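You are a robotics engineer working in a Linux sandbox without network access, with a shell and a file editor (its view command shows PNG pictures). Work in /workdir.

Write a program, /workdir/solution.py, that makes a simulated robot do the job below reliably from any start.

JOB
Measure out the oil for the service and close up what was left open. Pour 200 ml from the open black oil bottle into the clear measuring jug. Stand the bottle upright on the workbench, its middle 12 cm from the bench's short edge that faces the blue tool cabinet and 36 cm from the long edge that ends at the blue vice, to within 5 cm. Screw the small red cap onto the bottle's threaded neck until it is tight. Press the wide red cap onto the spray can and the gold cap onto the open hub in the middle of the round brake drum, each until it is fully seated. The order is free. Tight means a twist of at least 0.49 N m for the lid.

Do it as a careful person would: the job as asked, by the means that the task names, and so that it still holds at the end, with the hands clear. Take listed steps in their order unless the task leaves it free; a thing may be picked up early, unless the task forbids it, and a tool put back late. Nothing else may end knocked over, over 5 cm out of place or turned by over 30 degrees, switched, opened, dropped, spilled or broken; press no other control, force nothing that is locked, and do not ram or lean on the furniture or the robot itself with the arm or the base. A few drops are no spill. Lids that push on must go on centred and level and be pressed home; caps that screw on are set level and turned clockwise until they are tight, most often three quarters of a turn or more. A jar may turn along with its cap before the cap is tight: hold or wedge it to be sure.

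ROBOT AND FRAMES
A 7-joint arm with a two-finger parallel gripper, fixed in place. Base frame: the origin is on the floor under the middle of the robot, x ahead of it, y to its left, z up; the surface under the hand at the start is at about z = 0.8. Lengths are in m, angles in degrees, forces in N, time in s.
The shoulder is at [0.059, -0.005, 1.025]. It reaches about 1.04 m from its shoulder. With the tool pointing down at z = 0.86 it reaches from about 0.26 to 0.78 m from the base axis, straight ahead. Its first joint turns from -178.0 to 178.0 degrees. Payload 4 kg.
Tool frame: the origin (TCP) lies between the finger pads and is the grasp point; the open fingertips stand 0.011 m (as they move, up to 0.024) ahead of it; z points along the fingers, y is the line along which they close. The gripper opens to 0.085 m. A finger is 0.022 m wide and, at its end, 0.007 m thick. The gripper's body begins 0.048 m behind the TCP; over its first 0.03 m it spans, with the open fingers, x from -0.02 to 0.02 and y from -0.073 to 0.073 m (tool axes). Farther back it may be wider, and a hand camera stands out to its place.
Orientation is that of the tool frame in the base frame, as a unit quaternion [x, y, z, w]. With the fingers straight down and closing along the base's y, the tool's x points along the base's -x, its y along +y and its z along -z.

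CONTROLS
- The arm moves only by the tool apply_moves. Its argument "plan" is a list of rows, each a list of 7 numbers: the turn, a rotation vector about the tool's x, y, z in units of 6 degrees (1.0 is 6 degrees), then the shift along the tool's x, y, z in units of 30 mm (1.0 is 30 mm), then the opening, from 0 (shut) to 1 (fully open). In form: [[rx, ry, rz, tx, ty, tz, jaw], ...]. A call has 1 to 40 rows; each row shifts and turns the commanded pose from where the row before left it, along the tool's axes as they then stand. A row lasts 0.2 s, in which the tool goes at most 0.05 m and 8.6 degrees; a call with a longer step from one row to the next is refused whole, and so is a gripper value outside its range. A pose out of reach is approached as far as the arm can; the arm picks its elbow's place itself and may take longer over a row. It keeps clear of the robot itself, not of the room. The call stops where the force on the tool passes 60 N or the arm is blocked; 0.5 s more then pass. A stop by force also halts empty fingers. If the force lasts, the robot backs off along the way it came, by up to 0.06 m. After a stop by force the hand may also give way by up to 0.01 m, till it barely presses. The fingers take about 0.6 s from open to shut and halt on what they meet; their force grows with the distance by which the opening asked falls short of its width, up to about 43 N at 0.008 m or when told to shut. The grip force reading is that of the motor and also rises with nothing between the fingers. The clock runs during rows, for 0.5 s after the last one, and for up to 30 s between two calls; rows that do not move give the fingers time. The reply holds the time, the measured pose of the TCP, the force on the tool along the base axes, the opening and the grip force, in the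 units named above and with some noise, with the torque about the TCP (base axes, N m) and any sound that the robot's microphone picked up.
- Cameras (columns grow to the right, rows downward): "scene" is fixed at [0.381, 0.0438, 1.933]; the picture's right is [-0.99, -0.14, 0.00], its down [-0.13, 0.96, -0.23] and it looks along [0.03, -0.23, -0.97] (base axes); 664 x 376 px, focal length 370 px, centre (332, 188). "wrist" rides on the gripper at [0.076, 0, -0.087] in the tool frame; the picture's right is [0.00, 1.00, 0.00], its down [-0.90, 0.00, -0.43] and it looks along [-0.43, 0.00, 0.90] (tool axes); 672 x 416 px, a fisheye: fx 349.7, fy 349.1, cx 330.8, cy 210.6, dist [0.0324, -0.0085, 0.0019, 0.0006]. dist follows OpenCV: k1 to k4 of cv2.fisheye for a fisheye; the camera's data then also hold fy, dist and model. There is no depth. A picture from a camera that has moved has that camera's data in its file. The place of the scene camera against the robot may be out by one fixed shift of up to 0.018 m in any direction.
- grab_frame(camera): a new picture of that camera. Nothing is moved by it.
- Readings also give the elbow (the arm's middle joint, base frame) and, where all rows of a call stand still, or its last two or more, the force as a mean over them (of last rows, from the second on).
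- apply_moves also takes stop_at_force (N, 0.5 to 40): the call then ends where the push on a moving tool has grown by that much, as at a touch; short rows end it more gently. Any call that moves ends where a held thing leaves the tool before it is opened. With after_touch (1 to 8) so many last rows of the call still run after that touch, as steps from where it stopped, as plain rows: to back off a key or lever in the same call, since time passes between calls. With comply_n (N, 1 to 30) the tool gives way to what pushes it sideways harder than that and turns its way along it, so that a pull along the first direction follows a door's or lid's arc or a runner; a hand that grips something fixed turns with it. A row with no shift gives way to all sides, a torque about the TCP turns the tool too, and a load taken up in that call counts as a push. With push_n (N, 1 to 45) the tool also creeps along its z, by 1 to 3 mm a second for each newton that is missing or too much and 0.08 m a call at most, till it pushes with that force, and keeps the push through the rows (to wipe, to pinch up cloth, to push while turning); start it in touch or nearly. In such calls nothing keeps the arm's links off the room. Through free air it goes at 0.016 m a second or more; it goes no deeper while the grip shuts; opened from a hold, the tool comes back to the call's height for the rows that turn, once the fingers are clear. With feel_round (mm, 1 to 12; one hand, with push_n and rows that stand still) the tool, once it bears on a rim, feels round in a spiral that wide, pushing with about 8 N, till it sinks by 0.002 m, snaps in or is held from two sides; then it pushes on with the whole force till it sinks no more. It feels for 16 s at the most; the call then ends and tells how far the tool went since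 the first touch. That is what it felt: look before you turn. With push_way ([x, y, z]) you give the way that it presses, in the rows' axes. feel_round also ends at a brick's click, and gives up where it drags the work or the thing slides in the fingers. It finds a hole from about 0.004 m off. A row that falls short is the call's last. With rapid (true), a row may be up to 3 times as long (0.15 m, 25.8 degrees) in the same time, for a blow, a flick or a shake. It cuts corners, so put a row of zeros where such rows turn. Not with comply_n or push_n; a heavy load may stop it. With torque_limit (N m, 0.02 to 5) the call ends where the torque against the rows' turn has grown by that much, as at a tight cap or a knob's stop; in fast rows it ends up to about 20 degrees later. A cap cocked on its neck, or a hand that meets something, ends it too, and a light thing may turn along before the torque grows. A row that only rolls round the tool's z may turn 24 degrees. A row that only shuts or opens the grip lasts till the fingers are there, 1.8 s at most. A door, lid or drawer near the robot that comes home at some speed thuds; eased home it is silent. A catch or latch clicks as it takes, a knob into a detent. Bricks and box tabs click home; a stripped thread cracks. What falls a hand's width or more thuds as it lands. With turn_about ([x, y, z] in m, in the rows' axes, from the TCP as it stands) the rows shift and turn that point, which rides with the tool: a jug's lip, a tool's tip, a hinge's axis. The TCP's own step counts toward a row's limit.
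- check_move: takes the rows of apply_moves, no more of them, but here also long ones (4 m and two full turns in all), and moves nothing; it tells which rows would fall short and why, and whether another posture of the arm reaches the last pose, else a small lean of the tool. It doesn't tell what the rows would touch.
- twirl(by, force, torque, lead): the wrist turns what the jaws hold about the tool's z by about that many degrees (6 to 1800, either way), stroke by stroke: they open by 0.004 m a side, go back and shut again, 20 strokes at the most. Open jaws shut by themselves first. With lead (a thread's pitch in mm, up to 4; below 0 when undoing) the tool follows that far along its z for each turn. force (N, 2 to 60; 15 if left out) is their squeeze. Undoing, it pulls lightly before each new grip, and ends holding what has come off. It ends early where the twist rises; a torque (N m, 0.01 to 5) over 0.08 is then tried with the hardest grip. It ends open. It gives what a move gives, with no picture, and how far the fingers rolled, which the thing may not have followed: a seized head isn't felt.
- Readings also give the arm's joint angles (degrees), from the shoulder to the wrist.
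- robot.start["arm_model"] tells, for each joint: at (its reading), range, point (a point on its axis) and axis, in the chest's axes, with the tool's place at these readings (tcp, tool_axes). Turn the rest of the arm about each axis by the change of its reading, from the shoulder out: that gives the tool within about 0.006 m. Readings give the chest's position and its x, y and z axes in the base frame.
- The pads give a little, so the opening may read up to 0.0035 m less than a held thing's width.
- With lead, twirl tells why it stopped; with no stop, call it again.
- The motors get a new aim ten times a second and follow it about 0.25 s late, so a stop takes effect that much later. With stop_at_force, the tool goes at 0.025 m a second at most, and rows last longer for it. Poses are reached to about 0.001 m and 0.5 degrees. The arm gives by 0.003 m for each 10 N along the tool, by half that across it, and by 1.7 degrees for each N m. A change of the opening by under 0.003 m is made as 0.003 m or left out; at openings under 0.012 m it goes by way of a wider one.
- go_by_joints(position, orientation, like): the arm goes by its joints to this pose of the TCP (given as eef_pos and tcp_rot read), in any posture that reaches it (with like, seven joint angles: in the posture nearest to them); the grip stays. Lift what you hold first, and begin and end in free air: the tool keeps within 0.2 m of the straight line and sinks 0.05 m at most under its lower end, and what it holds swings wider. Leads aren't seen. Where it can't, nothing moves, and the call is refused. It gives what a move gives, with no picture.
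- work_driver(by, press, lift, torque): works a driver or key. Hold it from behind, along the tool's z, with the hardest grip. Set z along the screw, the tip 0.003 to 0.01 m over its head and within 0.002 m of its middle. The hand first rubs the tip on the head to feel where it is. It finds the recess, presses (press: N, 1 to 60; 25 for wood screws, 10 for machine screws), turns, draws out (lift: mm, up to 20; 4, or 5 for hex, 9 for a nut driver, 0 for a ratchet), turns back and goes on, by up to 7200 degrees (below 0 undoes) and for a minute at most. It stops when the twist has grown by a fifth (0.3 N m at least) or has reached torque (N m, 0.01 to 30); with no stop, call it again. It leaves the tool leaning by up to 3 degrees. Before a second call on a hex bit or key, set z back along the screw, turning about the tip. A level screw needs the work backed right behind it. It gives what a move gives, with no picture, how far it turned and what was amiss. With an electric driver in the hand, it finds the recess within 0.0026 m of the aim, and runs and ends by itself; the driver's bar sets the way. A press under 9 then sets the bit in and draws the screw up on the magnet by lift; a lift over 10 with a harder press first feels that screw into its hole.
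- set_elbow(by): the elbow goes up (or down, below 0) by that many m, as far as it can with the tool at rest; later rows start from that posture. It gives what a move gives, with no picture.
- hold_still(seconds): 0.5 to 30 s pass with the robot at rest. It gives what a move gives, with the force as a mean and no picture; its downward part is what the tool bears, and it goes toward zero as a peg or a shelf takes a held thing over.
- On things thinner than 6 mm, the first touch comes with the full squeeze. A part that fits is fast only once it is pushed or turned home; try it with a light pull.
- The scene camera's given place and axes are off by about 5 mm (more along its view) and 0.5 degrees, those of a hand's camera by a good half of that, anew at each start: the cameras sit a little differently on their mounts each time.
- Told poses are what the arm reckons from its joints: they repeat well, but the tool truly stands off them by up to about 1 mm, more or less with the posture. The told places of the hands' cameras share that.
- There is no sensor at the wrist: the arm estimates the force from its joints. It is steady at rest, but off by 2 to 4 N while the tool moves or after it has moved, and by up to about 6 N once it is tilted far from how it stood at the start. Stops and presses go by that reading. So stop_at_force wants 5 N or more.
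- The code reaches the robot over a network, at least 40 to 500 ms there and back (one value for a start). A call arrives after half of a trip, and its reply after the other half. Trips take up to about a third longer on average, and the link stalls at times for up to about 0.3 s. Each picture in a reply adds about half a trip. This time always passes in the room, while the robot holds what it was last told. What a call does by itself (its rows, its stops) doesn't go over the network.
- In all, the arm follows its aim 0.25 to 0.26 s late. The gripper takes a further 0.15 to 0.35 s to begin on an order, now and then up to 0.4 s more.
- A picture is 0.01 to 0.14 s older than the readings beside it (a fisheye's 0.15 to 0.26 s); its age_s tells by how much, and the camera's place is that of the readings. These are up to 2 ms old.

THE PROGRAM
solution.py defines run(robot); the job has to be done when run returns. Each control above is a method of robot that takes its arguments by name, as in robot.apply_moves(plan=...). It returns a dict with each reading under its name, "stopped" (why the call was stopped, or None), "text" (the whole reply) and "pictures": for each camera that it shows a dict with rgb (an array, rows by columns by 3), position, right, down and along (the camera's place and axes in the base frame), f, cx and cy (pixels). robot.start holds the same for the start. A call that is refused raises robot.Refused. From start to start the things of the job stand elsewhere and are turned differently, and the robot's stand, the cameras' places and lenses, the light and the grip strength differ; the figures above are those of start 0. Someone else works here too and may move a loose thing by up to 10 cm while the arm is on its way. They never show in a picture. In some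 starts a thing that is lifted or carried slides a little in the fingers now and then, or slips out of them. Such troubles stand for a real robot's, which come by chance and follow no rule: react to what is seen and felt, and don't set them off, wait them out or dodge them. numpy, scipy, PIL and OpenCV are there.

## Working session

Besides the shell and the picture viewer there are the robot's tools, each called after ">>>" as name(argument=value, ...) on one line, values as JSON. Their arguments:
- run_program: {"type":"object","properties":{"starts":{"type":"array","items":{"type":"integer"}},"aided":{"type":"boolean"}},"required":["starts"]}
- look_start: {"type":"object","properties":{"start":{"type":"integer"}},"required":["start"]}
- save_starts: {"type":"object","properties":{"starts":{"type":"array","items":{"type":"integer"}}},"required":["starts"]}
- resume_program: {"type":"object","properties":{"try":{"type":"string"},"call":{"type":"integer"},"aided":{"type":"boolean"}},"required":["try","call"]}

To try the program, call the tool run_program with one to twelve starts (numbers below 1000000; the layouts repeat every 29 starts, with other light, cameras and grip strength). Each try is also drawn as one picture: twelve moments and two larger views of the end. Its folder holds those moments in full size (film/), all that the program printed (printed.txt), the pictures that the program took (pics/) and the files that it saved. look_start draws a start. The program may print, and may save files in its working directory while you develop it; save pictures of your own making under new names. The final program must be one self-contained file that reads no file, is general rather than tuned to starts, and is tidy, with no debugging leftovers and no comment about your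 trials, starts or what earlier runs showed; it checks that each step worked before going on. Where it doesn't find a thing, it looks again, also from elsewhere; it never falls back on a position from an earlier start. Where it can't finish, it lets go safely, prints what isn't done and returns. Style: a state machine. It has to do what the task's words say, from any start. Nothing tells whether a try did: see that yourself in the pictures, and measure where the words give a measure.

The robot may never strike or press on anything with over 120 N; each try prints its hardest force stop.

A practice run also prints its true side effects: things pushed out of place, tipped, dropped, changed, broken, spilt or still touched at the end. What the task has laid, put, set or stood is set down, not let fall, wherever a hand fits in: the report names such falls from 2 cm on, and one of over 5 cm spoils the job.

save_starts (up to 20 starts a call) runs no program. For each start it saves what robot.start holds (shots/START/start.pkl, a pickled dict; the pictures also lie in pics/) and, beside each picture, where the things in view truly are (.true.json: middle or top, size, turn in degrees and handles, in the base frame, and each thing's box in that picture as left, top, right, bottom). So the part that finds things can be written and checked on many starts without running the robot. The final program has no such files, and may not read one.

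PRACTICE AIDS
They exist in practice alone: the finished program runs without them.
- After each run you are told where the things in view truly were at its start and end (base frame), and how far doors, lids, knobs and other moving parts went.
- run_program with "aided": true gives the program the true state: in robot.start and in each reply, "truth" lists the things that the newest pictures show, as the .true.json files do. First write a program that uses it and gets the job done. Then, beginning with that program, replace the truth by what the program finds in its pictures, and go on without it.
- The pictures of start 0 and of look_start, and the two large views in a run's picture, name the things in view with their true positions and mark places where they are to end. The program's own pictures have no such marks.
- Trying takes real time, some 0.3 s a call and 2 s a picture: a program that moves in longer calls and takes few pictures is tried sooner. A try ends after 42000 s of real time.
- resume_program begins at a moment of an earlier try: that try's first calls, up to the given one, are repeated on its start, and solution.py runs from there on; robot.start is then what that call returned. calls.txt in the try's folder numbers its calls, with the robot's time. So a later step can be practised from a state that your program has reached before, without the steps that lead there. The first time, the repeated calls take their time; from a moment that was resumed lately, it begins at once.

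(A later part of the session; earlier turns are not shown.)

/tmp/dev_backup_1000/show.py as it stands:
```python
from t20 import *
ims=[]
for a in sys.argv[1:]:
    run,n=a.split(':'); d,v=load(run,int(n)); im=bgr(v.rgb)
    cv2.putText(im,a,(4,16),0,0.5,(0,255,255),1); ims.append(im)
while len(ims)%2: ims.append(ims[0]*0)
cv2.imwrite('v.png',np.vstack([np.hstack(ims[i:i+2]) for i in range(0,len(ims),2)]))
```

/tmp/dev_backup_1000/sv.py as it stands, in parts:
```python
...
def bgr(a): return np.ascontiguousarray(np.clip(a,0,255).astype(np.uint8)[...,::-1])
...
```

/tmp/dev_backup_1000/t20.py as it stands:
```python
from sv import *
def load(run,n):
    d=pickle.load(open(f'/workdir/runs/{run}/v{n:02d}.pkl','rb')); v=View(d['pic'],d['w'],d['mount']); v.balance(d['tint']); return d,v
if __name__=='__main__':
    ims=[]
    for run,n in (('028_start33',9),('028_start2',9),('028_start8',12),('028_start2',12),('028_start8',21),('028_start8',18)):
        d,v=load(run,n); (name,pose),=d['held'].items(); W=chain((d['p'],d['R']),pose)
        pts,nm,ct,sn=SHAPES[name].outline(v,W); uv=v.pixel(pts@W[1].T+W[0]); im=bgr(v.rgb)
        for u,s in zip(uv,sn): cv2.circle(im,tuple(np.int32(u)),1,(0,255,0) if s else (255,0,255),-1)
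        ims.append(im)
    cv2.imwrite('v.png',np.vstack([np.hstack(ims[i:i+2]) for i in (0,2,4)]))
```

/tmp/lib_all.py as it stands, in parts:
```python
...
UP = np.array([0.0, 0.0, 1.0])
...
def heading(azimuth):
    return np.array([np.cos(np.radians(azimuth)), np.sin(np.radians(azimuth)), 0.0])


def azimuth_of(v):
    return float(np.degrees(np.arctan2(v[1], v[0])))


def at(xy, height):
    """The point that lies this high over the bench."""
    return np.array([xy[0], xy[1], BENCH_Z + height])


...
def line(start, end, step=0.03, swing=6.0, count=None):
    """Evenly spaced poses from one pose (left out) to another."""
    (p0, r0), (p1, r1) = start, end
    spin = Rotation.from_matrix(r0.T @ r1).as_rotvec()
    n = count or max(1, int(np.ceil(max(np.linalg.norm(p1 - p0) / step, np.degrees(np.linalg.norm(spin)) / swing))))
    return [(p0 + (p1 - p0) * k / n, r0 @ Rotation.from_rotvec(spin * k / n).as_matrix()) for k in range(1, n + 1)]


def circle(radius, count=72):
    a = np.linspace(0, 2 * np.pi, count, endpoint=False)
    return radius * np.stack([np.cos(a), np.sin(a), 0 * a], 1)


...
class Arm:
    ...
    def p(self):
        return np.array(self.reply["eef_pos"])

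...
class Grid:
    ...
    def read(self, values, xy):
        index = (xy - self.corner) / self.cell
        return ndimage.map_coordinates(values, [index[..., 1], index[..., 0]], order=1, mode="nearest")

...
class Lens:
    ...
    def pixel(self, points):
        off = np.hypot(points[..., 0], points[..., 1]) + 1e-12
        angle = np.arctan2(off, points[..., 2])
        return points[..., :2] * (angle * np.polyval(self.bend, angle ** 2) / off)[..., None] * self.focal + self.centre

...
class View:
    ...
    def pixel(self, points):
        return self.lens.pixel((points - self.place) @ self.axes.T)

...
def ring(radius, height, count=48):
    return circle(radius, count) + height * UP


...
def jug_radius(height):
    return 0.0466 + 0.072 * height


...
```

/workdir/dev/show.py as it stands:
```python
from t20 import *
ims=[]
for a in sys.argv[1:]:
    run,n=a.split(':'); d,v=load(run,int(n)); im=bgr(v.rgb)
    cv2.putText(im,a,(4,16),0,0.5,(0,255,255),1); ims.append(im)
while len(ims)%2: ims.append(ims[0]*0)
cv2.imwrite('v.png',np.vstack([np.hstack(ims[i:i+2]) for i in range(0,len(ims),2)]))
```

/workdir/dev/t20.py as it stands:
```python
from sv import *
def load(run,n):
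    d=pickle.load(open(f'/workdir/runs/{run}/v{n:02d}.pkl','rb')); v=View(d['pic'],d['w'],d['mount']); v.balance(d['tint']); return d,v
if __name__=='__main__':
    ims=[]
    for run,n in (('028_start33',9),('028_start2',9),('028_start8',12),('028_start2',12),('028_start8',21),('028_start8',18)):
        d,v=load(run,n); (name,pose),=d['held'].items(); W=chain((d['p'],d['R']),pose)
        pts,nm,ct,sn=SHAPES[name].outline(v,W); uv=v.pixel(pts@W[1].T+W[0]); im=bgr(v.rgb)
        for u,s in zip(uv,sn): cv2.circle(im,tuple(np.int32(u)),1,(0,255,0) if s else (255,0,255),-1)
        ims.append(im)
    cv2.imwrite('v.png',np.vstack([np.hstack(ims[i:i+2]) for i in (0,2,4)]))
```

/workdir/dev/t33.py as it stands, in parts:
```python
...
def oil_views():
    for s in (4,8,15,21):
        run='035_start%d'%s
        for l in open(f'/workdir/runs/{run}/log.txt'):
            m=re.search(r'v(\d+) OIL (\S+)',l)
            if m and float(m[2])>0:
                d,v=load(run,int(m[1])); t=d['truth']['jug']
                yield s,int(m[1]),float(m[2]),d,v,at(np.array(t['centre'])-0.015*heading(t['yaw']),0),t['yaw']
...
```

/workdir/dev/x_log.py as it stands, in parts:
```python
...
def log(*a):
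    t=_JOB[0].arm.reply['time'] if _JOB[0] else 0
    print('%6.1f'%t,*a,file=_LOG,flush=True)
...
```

```bash
cd /workdir/runs; for s in 8 21 23 12 5 26; do echo == $s; grep -E "OIL|TROUBLE|tighten|end:|oilviews|MOVED" 036_start$s/log.txt | cut -c1-150; done
```

```text
== 8
  93.2 TROUBLE the arm was stopped on its way: the held thing left the tool; the commanded pose is now the measured one
 167.7   v21 OIL 0.0
 199.4   v24 OIL 0.0
 252.4   v27 OIL 154.50508627599248
 314.4   v31 OIL 157.44883407748884
 340.9   v34 OIL 199.03020805991588
 466.0      tighten [] -> True w 0.0392 37.9 z 1.0425 lean 3
 624.5 OILVIEW 53 far (0.19, 37.7333661357667, 45, 0, 20)
 628.1 OILVIEW 54 usual (0.41, 27.634461709073932, 44, 33, 10)
 631.4 OILVIEW 55 usual (0.41, 62.63446170907393, 44, -33, 10)
 643.1 OILVIEW 56 usual (0.41, 132.63446170907395, 44, -33, 10)
 643.1 end: calls 365 real 3008 s cpu 54 todo [] failures {'wide cap': 1}
== 21
 225.5   v21 OIL 0.0
 225.5 TROUBLE no way found for the arm
 326.6   v30 OIL 0.0
 372.0   v33 OIL 154.50508627599248
 420.5   v37 OIL 153.03452585331803
 451.7   v40 OIL 185.58951199851322
 475.5   v43 OIL 236.74150308978187
 555.6    MOVED bottle [0.426, -0.144, 0.913] (t=537.4) -> [0.429, -0.156, 0.913] yaw 47.0 tilt 3
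 565.4 TROUBLE the bottle does not show under the hand
 567.4    MOVED bottle [0.429, -0.156, 0.913] (t=565.4) -> [0.433, -0.16, 0.911] yaw 47.0 tilt 0
 688.8      tighten [] -> True w 0.0395 27.5 z 1.0447 lean 0
 731.7 OILVIEW 60 far (0.19, -73.5197112484639, 45, 0, 20)
 735.7 OILVIEW 61 usual (0.41, -74.82191673587937, 44, 33, 10)
 739.8 OILVIEW 62 usual (0.41, -39.82191673587937, 44, -33, 10)
 739.8 end: calls 368 real 2899 s cpu 51 todo [] failures {'oil': 1, 'small cap': 1}
== 23
  57.2 TROUBLE a move fell short: stopped in row 4: the held thing left the tool; the commanded pose is now the measured one
 200.2   v22 OIL 0.0
 262.4   v25 OIL 167.77956178277054
 280.4   v27 OIL 166.30111189263997
 338.5   v31 OIL 199.03020805991588
 449.9      tighten [] -> True w 0.0396 35.0 z 1.0434 lean 2
 528.2 OILVIEW 46 far (0.19, -15.242882342288624, 45, 0, 20)
 532.2 OILVIEW 47 usual (0.41, -21.880848389028657, 44, 33, 10)
 549.4 OILVIEW 48 usual (0.41, 83.11915161097134, 44, 33, 10)
 549.4 end: calls 300 real 2892 s cpu 50 todo [] failures {'gold cap': 1}
== 12
 174.2   v18 OIL 0.0
 218.1   v21 OIL 194.54203497789248
 330.5      tighten [] -> True w 0.0397 35.0 z 1.0424 lean 2
 365.2 OILVIEW 32 far (0.19, -11.38801644232629, 45, 0, 20)
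 369.2 OILVIEW 33 usual (0.41, -45.790418216161896, 44, 33, 10)
 372.6 OILVIEW 34 usual (0.41, -10.7904182161619, 44, -33, 10)
 392.1 OILVIEW 35 usual (0.41, 59.209581783838104, 44, 33, 10)
 397.4 OILVIEW 36 usual (0.41, 94.2095817838381, 44, -33, 10)
 397.4 end: calls 226 real 2370 s cpu 29 todo [] failures {}
== 5
  97.9 TROUBLE the arm was stopped on its way: the held thing left the tool; the commanded pose is now the measured one
 163.5   v21 OIL 0.0
 204.5   v24 OIL 200.52803217144415
 303.3    MOVED bottle [0.349, 0.149, 0.912] (t=285.2) -> [0.346, 0.146, 0.911] yaw 99.0 tilt 0
 378.3      tighten [] -> True w 0.0396 29.2 z 1.0441 lean 0
 568.8 OILVIEW 45 far (0.19, -35.77105667740429, 45, 0, 20)
 574.4 OILVIEW 46 usual (0.41, -21.366172120415584, 44, 33, 10)
 588.1 OILVIEW 47 usual (0.41, 118.63382787958442, 44, -33, 10)
 588.1 end: calls 314 real 2006 s cpu 50 todo [] failures {'wide cap': 1}
== 26
 151.9   v17 OIL 0.0
 186.7   v20 OIL 227.64022163961883
 244.0 TROUBLE the small cap does not go onto its seat
 397.2      tighten [] -> True w 0.0392 41.8 z 1.0422 lean 2
 436.1 OILVIEW 40 far (0.19, 32.58694473502642, 45, 0, 20)
 452.8 OILVIEW 41 usual (0.41, 136.98389619370943, 44, -33, 10)
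 452.8 end: calls 250 real 1924 s cpu 38 todo [] failures {'small cap': 1}
```

```bash
cd /workdir/runs; for s in 21 26; do echo == $s; awk '/take_bottle/{f=1} /take_cap small/{f=0} f' 036_start$s/log.txt | cut -c1-135 | sed 's/ real [0-9]*$//'; done
```

```text
== 21
 186.8 #94 take_bottle oil (real 216)
 193.3   v19 spot bottle moved 0.9 q [1.15 1.15 1.15 0.57 0.19] tilt 0 err [ 0.8 -0.6] true tilt 0
 207.7   v20 spot bottle moved 0.9 q [1.36 1.36 1.36 1.36 0.2 ] tilt 0 err [ 1.7 -1. ] true tilt 0
 222.3      take ['bottle', 0.02] -> 5 w 0.056 27.4 z 0.9748 lean 62
 222.3 #109 measure oil (real 250)
 225.5   v21 refit bottle [-19.4   0.9 -10.7] 0.8 w 0.056 err [  9.1 -14.5  12.3] tilt 0 model 0.4
 225.5   v21 spot jug moved 1.2 q [0.41 0.4  0.21 0.16 0.12] tilt 0 err [1.9 1.2] true tilt 0
 225.5   v21 OIL 0.0
 225.5 #112 aim oil (real 257)
 225.5 TROUBLE no way found for the arm
 225.5 #112 recover oil (real 257)
 232.0    #117 apply_moves {'stop_at_force': 7} [0.4621, -0.042, 0.9257] F [-0.2, 0.7, -3.5] w 0.056 stopped in row 7: the force on the
 236.5      set_down ['bottle'] ->  w 0.0853 0.1 z 0.9257 lean 62
 241.2 #121 survey oil (real 279)
 280.9   v27 survey {'bottle': [0.475, -0.063], 'jug': [0.698, -0.059], 'small cap': [0.382, -0.298]} missed []
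 280.9 #143 choose survey (real 339)
 280.9 #143 take_bottle oil (real 339)
 292.3   v28 spot bottle moved 0.6 q [1.14 1.14 1.14 1.14 0.22] tilt 0 err [ 0.2 -0.7] true tilt 0
 308.3   v29 spot bottle moved 2.9 q [1.18 1.18 1.18 0.32 1.08] tilt 0 err [-1.   1.9] true tilt 0
 322.3      take ['bottle', 0.02] -> 3 w 0.056 27.4 z 0.975 lean 70
 322.3 #159 measure oil (real 391)
 326.6   v30 refit bottle [1.7 1.3 2.5] 0.6 w 0.056 err [-1.   0.6 -0.9] tilt 0 model 0.7
 326.6   v30 spot jug moved 6.3 q [0.43 0.43 0.25 0.18 0.09] tilt 0 err [ 4.8 -3.8] true tilt 0
 326.6   v30 OIL 0.0
 326.6 #162 aim oil (real 399)
 331.7   v31 refit bottle [-1.6  0.7  1.2] 1.4 w 0.056 err [-1.3  2.3  0.4] tilt 1 model 1.0
 337.1   v32 refit bottle [ 0.1  0.7 -0.5] 0.7 w 0.056 err [-1.4  1.1  1.9] tilt 56 model 55.0
 337.1   v32 spot jug moved 4.4 q [0.5  0.5  0.18 0.15 0.1 ] tilt 0 err [ 2.3 -0.2] true tilt 0
 337.1 #168 pour oil (real 418)
 342.1       weigh tilt 79.06 F -7.670 n 1 poured 9.3 ahead 17.1 left 535 sd 216 true tilt 79
 343.6       weigh tilt 79.06 F -7.620 n 2 poured 3.0 ahead 4.2 left 491 sd 188 true tilt 79
 345.2       weigh tilt 79.06 F -7.610 n 3 poured 2.6 ahead 3.2 left 487 sd 184 true tilt 79
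 347.8       weigh tilt 82.64 F -8.370 n 1 poured 14.1 ahead 23.3 left 475 sd 171 true tilt 82
 349.4       weigh tilt 82.64 F -8.380 n 2 poured 0.4 ahead 0.6 left 363 sd 124 true tilt 82
 350.9       weigh tilt 82.64 F -8.430 n 3 poured 0.1 ahead 0.1 left 351 sd 117 true tilt 82
 353.7       weigh tilt 87.20 F -7.690 n 1 poured 9.6 ahead 17.5 left 341 sd 106 true tilt 87
 355.3       weigh tilt 87.20 F -7.320 n 2 poured 100.5 ahead 126.3 left 443 sd 14 true tilt 87
 356.9       weigh tilt 87.33 F -7.070 n 3 poured 134.2 ahead 152.7 left 419 sd 13 true tilt 87
 358.4       weigh tilt 87.33 F -6.920 n 4 poured 152.5 ahead 165.6 left 406 sd 12 true tilt 87
 360.0       weigh tilt 87.33 F -6.800 n 5 poured 165.1 ahead 174.8 left 397 sd 10 true tilt 87
 361.6       weigh tilt 87.33 F -6.700 n 6 poured 173.5 ahead 181.1 left 392 sd 8 true tilt 87
 363.1       weigh tilt 87.33 F -6.610 n 7 poured 179.3 ahead 185.7 left 391 sd 7 true tilt 87
 367.6 #185 measure oil (real 2018)
 372.0   v33 refit bottle [ 1.4 -1.6  7. ] 0.4 w 0.056 err [-5.5  3.  -1.5] tilt 4 model 0.4
 372.0   v33 spot jug moved 3.8 q [0.41 0.4  0.25 0.13 0.29] tilt 0 err [ 2.5 -3.9] true tilt 0
 372.0   v33 OIL 154.50508627599248
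 372.0 #188 stand_bottle oil (real 2025)
 372.0 #188 put_down oil (real 2025)
 380.0   v34 refit bottle [-0.3 -0.2 -0.4] 0.5 w 0.056 err [-0.   5.8 -1.2] tilt 4 model 0.6
 382.9    #194 apply_moves {'stop_at_force': 7} [0.4256, -0.1055, 0.9306] F [-0.6, -0.5, -3.5] w 0.056 stopped in row 6: the force on t
 386.5      set_down ['bottle'] ->  w 0.0853 0.1 z 0.9307 lean 69
 389.6 #196 choose oil (real 2050)
 389.6 #196 take_bottle oil (real 2050)
 394.6   v35 spot bottle moved 12.4 q [1.02 1.02 1.02 0.22 0.45] tilt 0 err [ 0.1 -0. ] true tilt 0
 402.8   v36 spot bottle moved 2.6 q [1.12 1.12 0.89 1.12 0.16] tilt 0 err [-0.4  2.5] true tilt 0
 416.8      take ['bottle', 0.02] -> 3 w 0.056 27.3 z 0.9756 lean 70
 416.8 #207 measure oil (real 2079)
 420.5   v37 refit bottle [-5.4  0.6  3.9] 0.2 w 0.056 err [-0.  -0.2  6.3] tilt 0 model 0.3
 420.5   v37 spot jug moved 3.8 q [0.51 0.5  0.05 0.21 0.09] tilt 0 err [ 5.8 -2.1] true tilt 0
 420.5   v37 OIL 153.03452585331803
 420.5 #210 aim oil (real 2087)
 428.0   v38 refit bottle [ 0.2  1.1 -0. ] 0.9 w 0.056 err [0.6 0.8 5.5] tilt 1 model 0.5
 434.1   v39 refit bottle [ 5.   0.9 -0.1] 0.6 w 0.056 err [-1.8  0.3  2. ] tilt 56 model 55.0
 434.1   v39 spot jug moved 5.7 q [0.44 0.17 0.44 0.1  0.11] tilt 0 err [ 0.3 -0.9] true tilt 0
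 434.1 #217 pour oil (real 2111)
 438.9       weigh tilt 87.72 F -6.620 n 1 poured 160.5 ahead 167.1 left 379 sd 21 true tilt 87
 440.4       weigh tilt 87.72 F -6.520 n 2 poured 172.6 ahead 179.6 left 381 sd 14 true tilt 87
 441.9       weigh tilt 87.72 F -6.440 n 3 poured 184.9 ahead 191.4 left 377 sd 12 true tilt 87
 443.5       weigh tilt 87.72 F -6.380 n 4 poured 193.5 ahead 198.7 left 372 sd 11 true tilt 87
 448.0 #223 measure oil (real 2397)
 451.7   v40 refit bottle [-4.5 -1.1  4.8] 5.9 w 0.0555 err [ 0.2  0.1 -0.1] tilt 5 model 5.9
 451.7   v40 spot jug moved 5.1 q [0.42 0.41 0.37 0.26 0.13] tilt 0 err [ 3.8 -4.6] true tilt 0
 451.7   v40 OIL 185.58951199851322
 451.7 #226 aim oil (real 2405)
 456.7   v41 refit bottle [ 0.2  0.2 -0.1] 0.3 w 0.0555 err [ 0.6  0.5 -0.8] tilt 0 model 0.1
 462.1   v42 refit bottle [-0.1  0.4 -0.2] 0.8 w 0.0555 err [ 0.2 -0.1  0.6] tilt 55 model 54.4
 462.1   v42 spot jug moved 4.0 q [0.46 0.14 0.13 0.44 0.07] tilt 0 err [ 2.6 -0.8] true tilt 0
 462.1 #232 pour oil (real 2422)
 466.9       weigh tilt 88.31 F -7.590 n 1 poured 193.5 ahead 201.1 left 360 sd 21 true tilt 88
 471.5 #235 measure oil (real 2564)
 475.5   v43 refit bottle [-0.3 -0.2  0.2] 0.2 w 0.0555 err [ 0.8  0.2 -0.7] tilt 1 model 0.2
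 475.5   v43 spot jug moved 2.9 q [0.39 0.39 0.22 0.16 0.11] tilt 0 err [0.4 1.1] true tilt 0
 475.5   v43 OIL 236.74150308978187
 475.5 #238 stand_bottle bottle (real 2572)
 475.5 #238 put_down bottle (real 2572)
 483.8   v44 refit bottle [ 0.2 -0.4  0.3] 0.7 w 0.0555 err [0.8 0.4 0.3] tilt 1 model 0.6
 486.7    #244 apply_moves {'stop_at_force': 7} [0.4259, -0.108, 0.93] F [-1.5, -0.4, -4.4] w 0.0555 stopped in row 6: the force on the
 490.3      set_down ['bottle'] ->  w 0.0853 0.2 z 0.9301 lean 75
 493.1 #246 choose bottle (real 2594)
== 26
 109.7 #66 take_bottle oil (real 151)
 114.0   v15 spot bottle moved 1.1 q [1.08 1.08 1.08 0.33 1.08] tilt 0 err [0.5 1.3] true tilt 0
 124.9   v16 spot bottle moved 0.6 q [1.16 1.16 1.16 0.11 1.16] tilt 0 err [0.9 0.9] true tilt 0
 137.4      take ['bottle', 0.02] -> 6 w 0.0552 40.8 z 0.9753 lean 54
 137.4 #78 measure oil (real 176)
 151.9   v17 refit bottle [-0.6  1.1 -1.3] 0.4 w 0.0552 err [ 0.1 -1.3  0.2] tilt 0 model 0.4
 151.9   v17 spot jug moved 1.8 q [0.44 0.43 0.2  0.16 0.15] tilt 0 err [0.3 1.3] true tilt 0
 151.9   v17 OIL 0.0
 151.9 #84 aim oil (real 204)
 157.9   v18 refit bottle [-9.  -0.1  7.8] 1.1 w 0.0552 err [-1.  -1.6  7.8] tilt 2 model 1.0
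 162.4   v19 refit bottle [ 2.3  0.1 -0.5] 4.1 w 0.0552 err [-0.3 -1.1  0.5] tilt 54 model 54.1
 162.4   v19 spot jug moved 0.8 q [0.67 0.65 0.16 0.08 0.11] tilt 0 err [-0.1  1.9] true tilt 0
 162.4 #91 pour oil (real 224)
 166.3       weigh tilt 79.52 F -10.800 n 1 poured 9.1 ahead 18.8 left 535 sd 217 true tilt 79
 167.6       weigh tilt 79.52 F -10.890 n 2 poured 0.1 ahead 0.1 left 417 sd 155 true tilt 79
 169.0       weigh tilt 79.52 F -10.800 n 3 poured 0.2 ahead 0.3 left 422 sd 158 true tilt 79
 171.3       weigh tilt 84.42 F -10.420 n 1 poured 8.2 ahead 17.1 left 414 sd 148 true tilt 84
 172.7       weigh tilt 84.52 F -10.010 n 2 poured 102.4 ahead 136.6 left 571 sd 18 true tilt 84
 174.0       weigh tilt 84.52 F -9.760 n 3 poured 134.6 ahead 158.5 left 548 sd 16 true tilt 84
 175.4       weigh tilt 84.52 F -9.560 n 4 poured 158.0 ahead 175.5 left 535 sd 15 true tilt 84
 176.7       weigh tilt 84.52 F -9.400 n 5 poured 174.4 ahead 188.9 left 532 sd 12 true tilt 84
 180.9 #102 measure oil (real 1476)
 186.7   v20 refit bottle [-3.1 -0.2  5.4] 1.7 w 0.0552 err [ 1.7 -2.1  0.8] tilt 3 model 1.5
 186.7   v20 spot jug moved 1.6 q [0.43 0.44 0.14 0.21 0.21] tilt 0 err [0.2 0.4] true tilt 0
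 186.7   v20 OIL 227.64022163961883
 186.7 #106 stand_bottle bottle (real 1490)
 186.7 #106 put_down bottle (real 1490)
 190.8   v21 refit bottle [ 0.2 -0.1 -0.2] 0.2 w 0.0552 err [ 1.  -3.3 -0.2] tilt 1 model 0.1
 193.2    #111 apply_moves {'stop_at_force': 7} [0.2991, 0.2568, 0.9367] F [-2.6, 1.1, -6.2] w 0.0552 stopped in row 6: the force on th
 196.2      set_down ['bottle'] ->  w 0.0853 0.1 z 0.9368 lean 61
 198.9 #113 choose bottle (real 1512)
```

```bash
cd /workdir/dev; python3 show.py 036_start8:53 036_start21:60 036_start23:46 036_start12:32 036_start5:45 036_start26:40
```

```text
(no output)
```

View /workdir/dev/v.png

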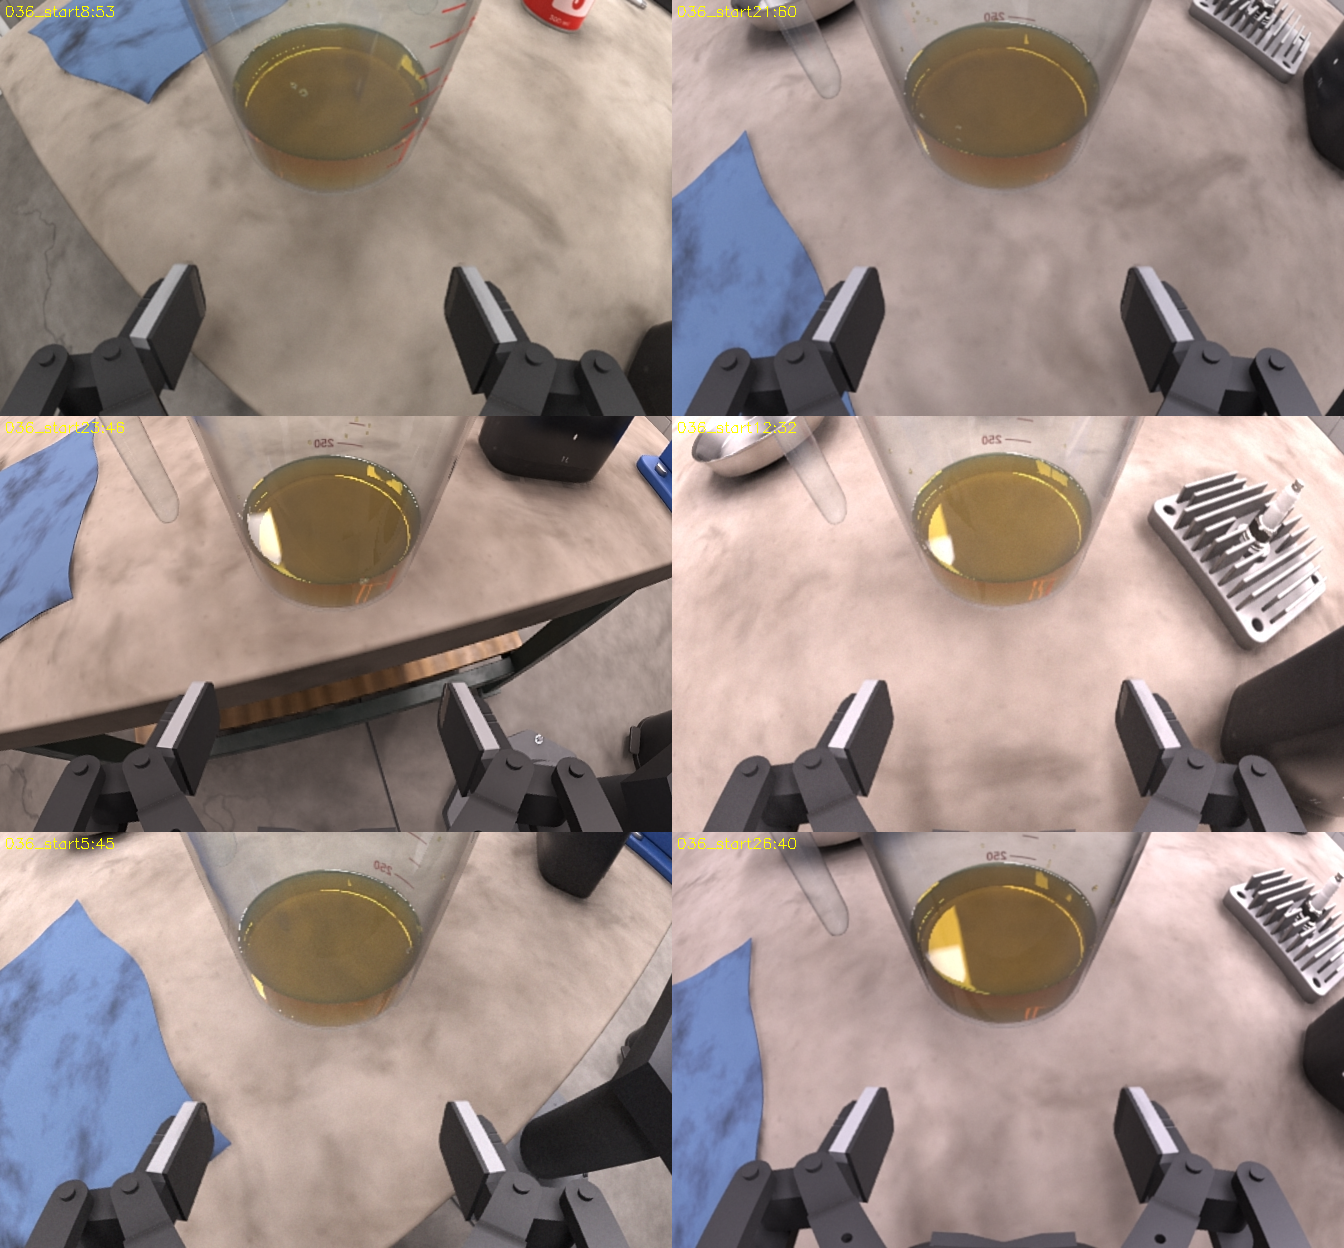

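```bash
cd /workdir/dev; cat > t36.py <<'E'
from t20 import *
CL=((8,53),(21,60),(23,46),(12,32),(5,45),(26,40))
def get(s,n,r='036'):
    d,v=load('%s_start%d'%(r,s),n); t=d['truth']['jug']
    return d,v,at(np.array(t['centre'])-0.015*heading(t['yaw']),0),t['yaw']
if __name__=='__main__':
    ims=[]
    for s,n in CL:
        d,v,T,yaw=get(s,n); c=v.pixel(T+0.027*UP); k=2.9
        A=np.array([[k,0,330-k*c[0]],[0,k,300-k*c[1]]]); im=cv2.warpAffine(bgr(v.rgb),A,(660,600),flags=cv2.INTER_CUBIC)
        for h,col in ((0.0031,(255,0,0)),(0.03095,(0,255,0)),(0.0376,(0,0,255))):
            for u in v.pixel(T+ring(jug_radius(h),h,36)): cv2.circle(im,tuple(np.int32(A@[*u,1]).tolist()),1,col,-1)
        cv2.putText(im,'%d'%s,(4,16),0,0.6,(0,255,255),2); ims.append(im)
    cv2.imwrite('v.png',np.vstack([np.hstack(ims[i:i+2]) for i in range(0,4,2)]))
E
python3 t36.py
```

```text
(no output)
```

View /workdir/dev/v.png

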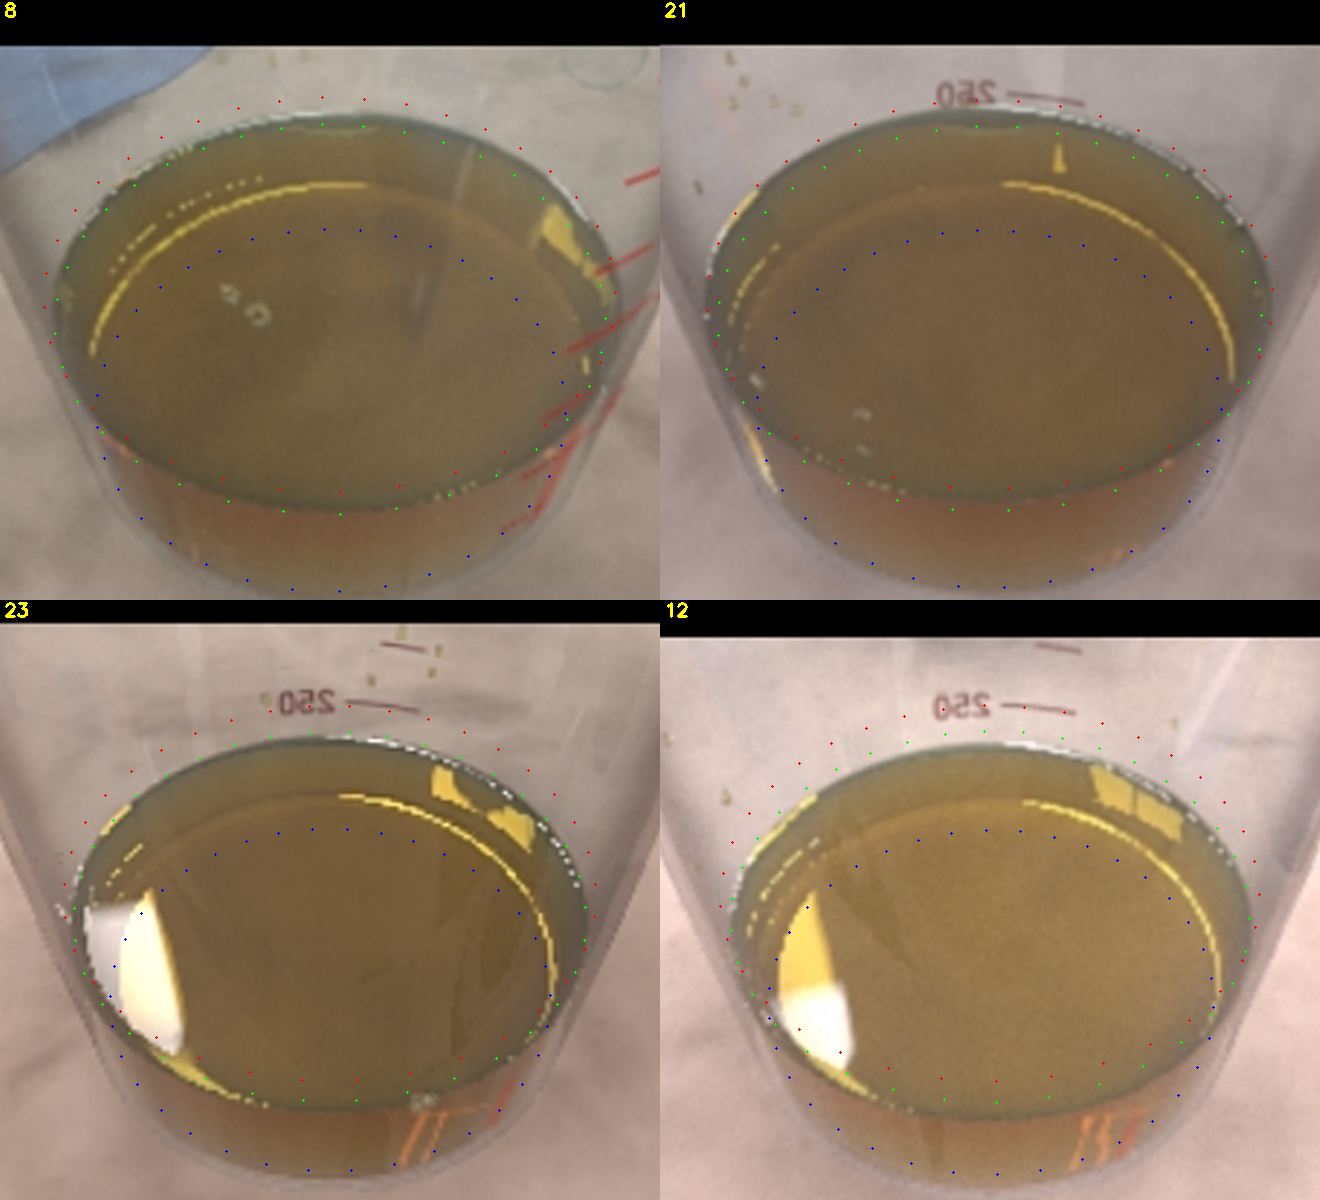

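```bash
cd /workdir/dev; cat > t37.py <<'E'
from t36 import *
import re
def views():
    for s,_ in CL:
        L=open(f'/workdir/runs/036_start{s}/log.txt').read()
        last=re.findall(r'v(\d+) OIL (\S+)',L)[-1]
        yield s,int(last[0]),'meas'
        for n,tag in re.findall(r'OILVIEW (\d+) (\w+)',L): yield s,int(n),tag
if __name__=='__main__':
    cols=[]
    for s,n,tag in views():
        d,v,T,yaw=get(s,n); az=azimuth_of(T-v.place); hs=np.arange(0.048,-0.008,-0.0002); ims=[]
        for base in (az,az+180):
            ways=np.array([heading(base+a) for a in np.arange(-30,30.1,1)])
            uv=v.pixel(T+jug_radius(hs)[:,None,None]*ways+hs[:,None,None]*UP)
            im=bgr(cv2.remap(v.rgb,uv.astype(np.float32),None,cv2.INTER_CUBIC)*1.2)
            for h,c in ((0.0031,(255,0,0)),(0.03095,(0,255,0)),(0.0376,(0,0,255))):
                y=int(round((0.048-h)/0.0002)); im[y,::16]=c; im[y,1::16]=c
            ims.append(im)
        im=np.hstack(ims+[np.zeros((len(hs),4,3),np.uint8)]); cv2.putText(im,'%d %d %s'%(s,n,tag),(2,12),0,0.4,(0,255,255),1); cols.append(im)
    while len(cols)%9: cols.append(cols[0]*0)
    cv2.imwrite('v.png',np.vstack([np.hstack(cols[i:i+9]) for i in range(0,len(cols),9)]))
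E
python3 t37.py
```

```text
(no output)
```

View /workdir/dev/v.png

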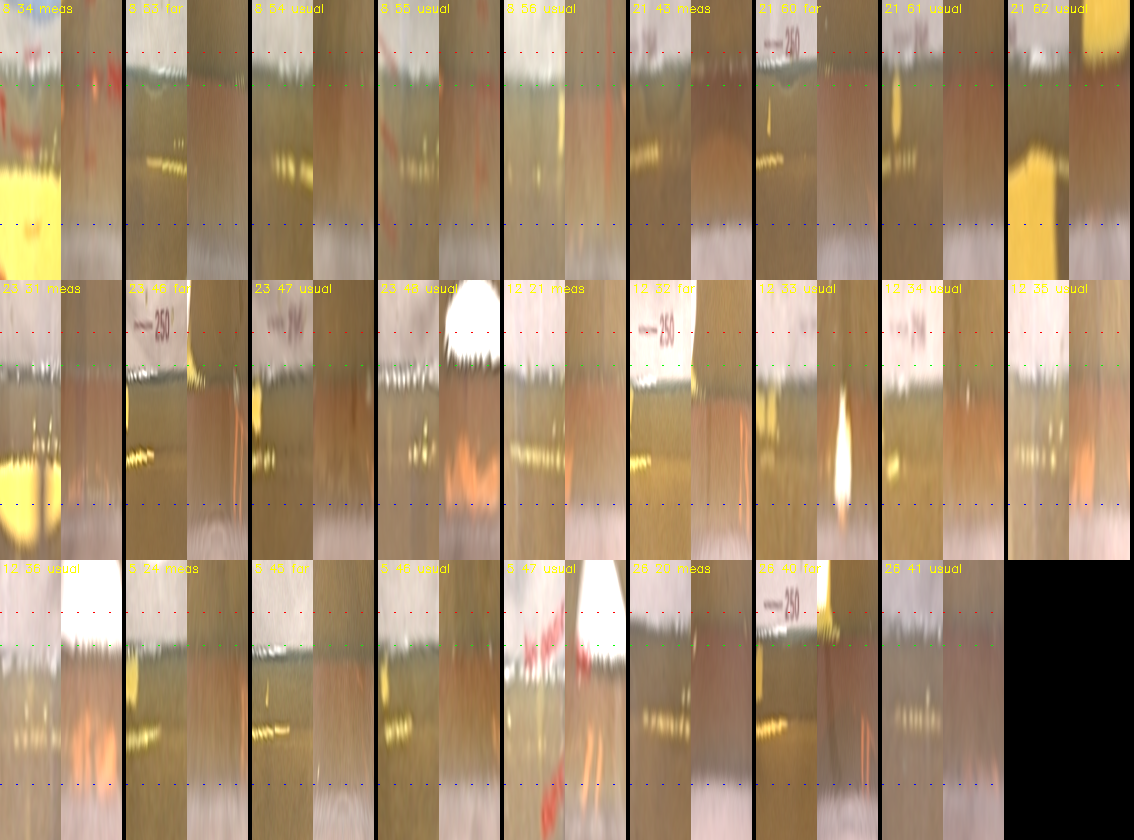

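```bash
cd /workdir/dev; python3 -c "import matplotlib; print(matplotlib.__version__)"; cat > t38.py <<'E'
from t37 import *
hs=np.arange(-0.012,0.05,0.0002)
def prof(v,T,base,span=30):
    az=azimuth_of(T-v.place)+base; ways=np.array([heading(az+a) for a in np.arange(-span,span+.1,1)])
    uv=v.pixel(T+jug_radius(hs)[:,None,None]*ways+hs[:,None,None]*UP)
    return np.log(cv2.remap(v.rgb,uv.astype(np.float32),None,cv2.INTER_CUBIC).clip(0,255)+10)
if __name__=='__main__':
    W,H=620,200; pan={}
    cols=[(0,0,255),(0,0,0),(0,150,0),(255,0,0),(200,0,200),(0,160,200)]
    for s,n,tag in views():
        d,v,T,yaw=get(s,n); P=prof(v,T,180)
        im,k=pan.setdefault(s,[[np.full((H,W,3),255,np.uint8) for _ in range(2)],0]); pan[s][1]+=1
        for j,(c,sc,o) in enumerate(((P[...,0]-P[...,1],450,0.0),(P[...,0]-P[...,2],230,0))):
            y=np.median(c,1); pts=np.int32(np.column_stack([(hs+0.012)*1e4,H-5-sc*(y-o)]))
            cv2.polylines(im[j],[pts],False,cols[k],1,cv2.LINE_AA)
            for h in range(0,50,10): cv2.line(im[j],(120+10*h,H-8),(120+10*h,H),(0,0,0))
            cv2.putText(im[j],'%d %s'%(s,('R-G','R-B')[j]),(2,12),0,0.4,(0,0,0),1)
    cv2.imwrite('v.png',np.vstack([np.hstack(p[0]) for p in pan.values()]))
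E
python3 t38.py
```

```text
Traceback (most recent call last):
  File "<string>", line 1, in <module>
    import matplotlib; print(matplotlib.__version__)
    ^^^^^^^^^^^^^^^^^
ModuleNotFoundError: No module named 'matplotlib'
```

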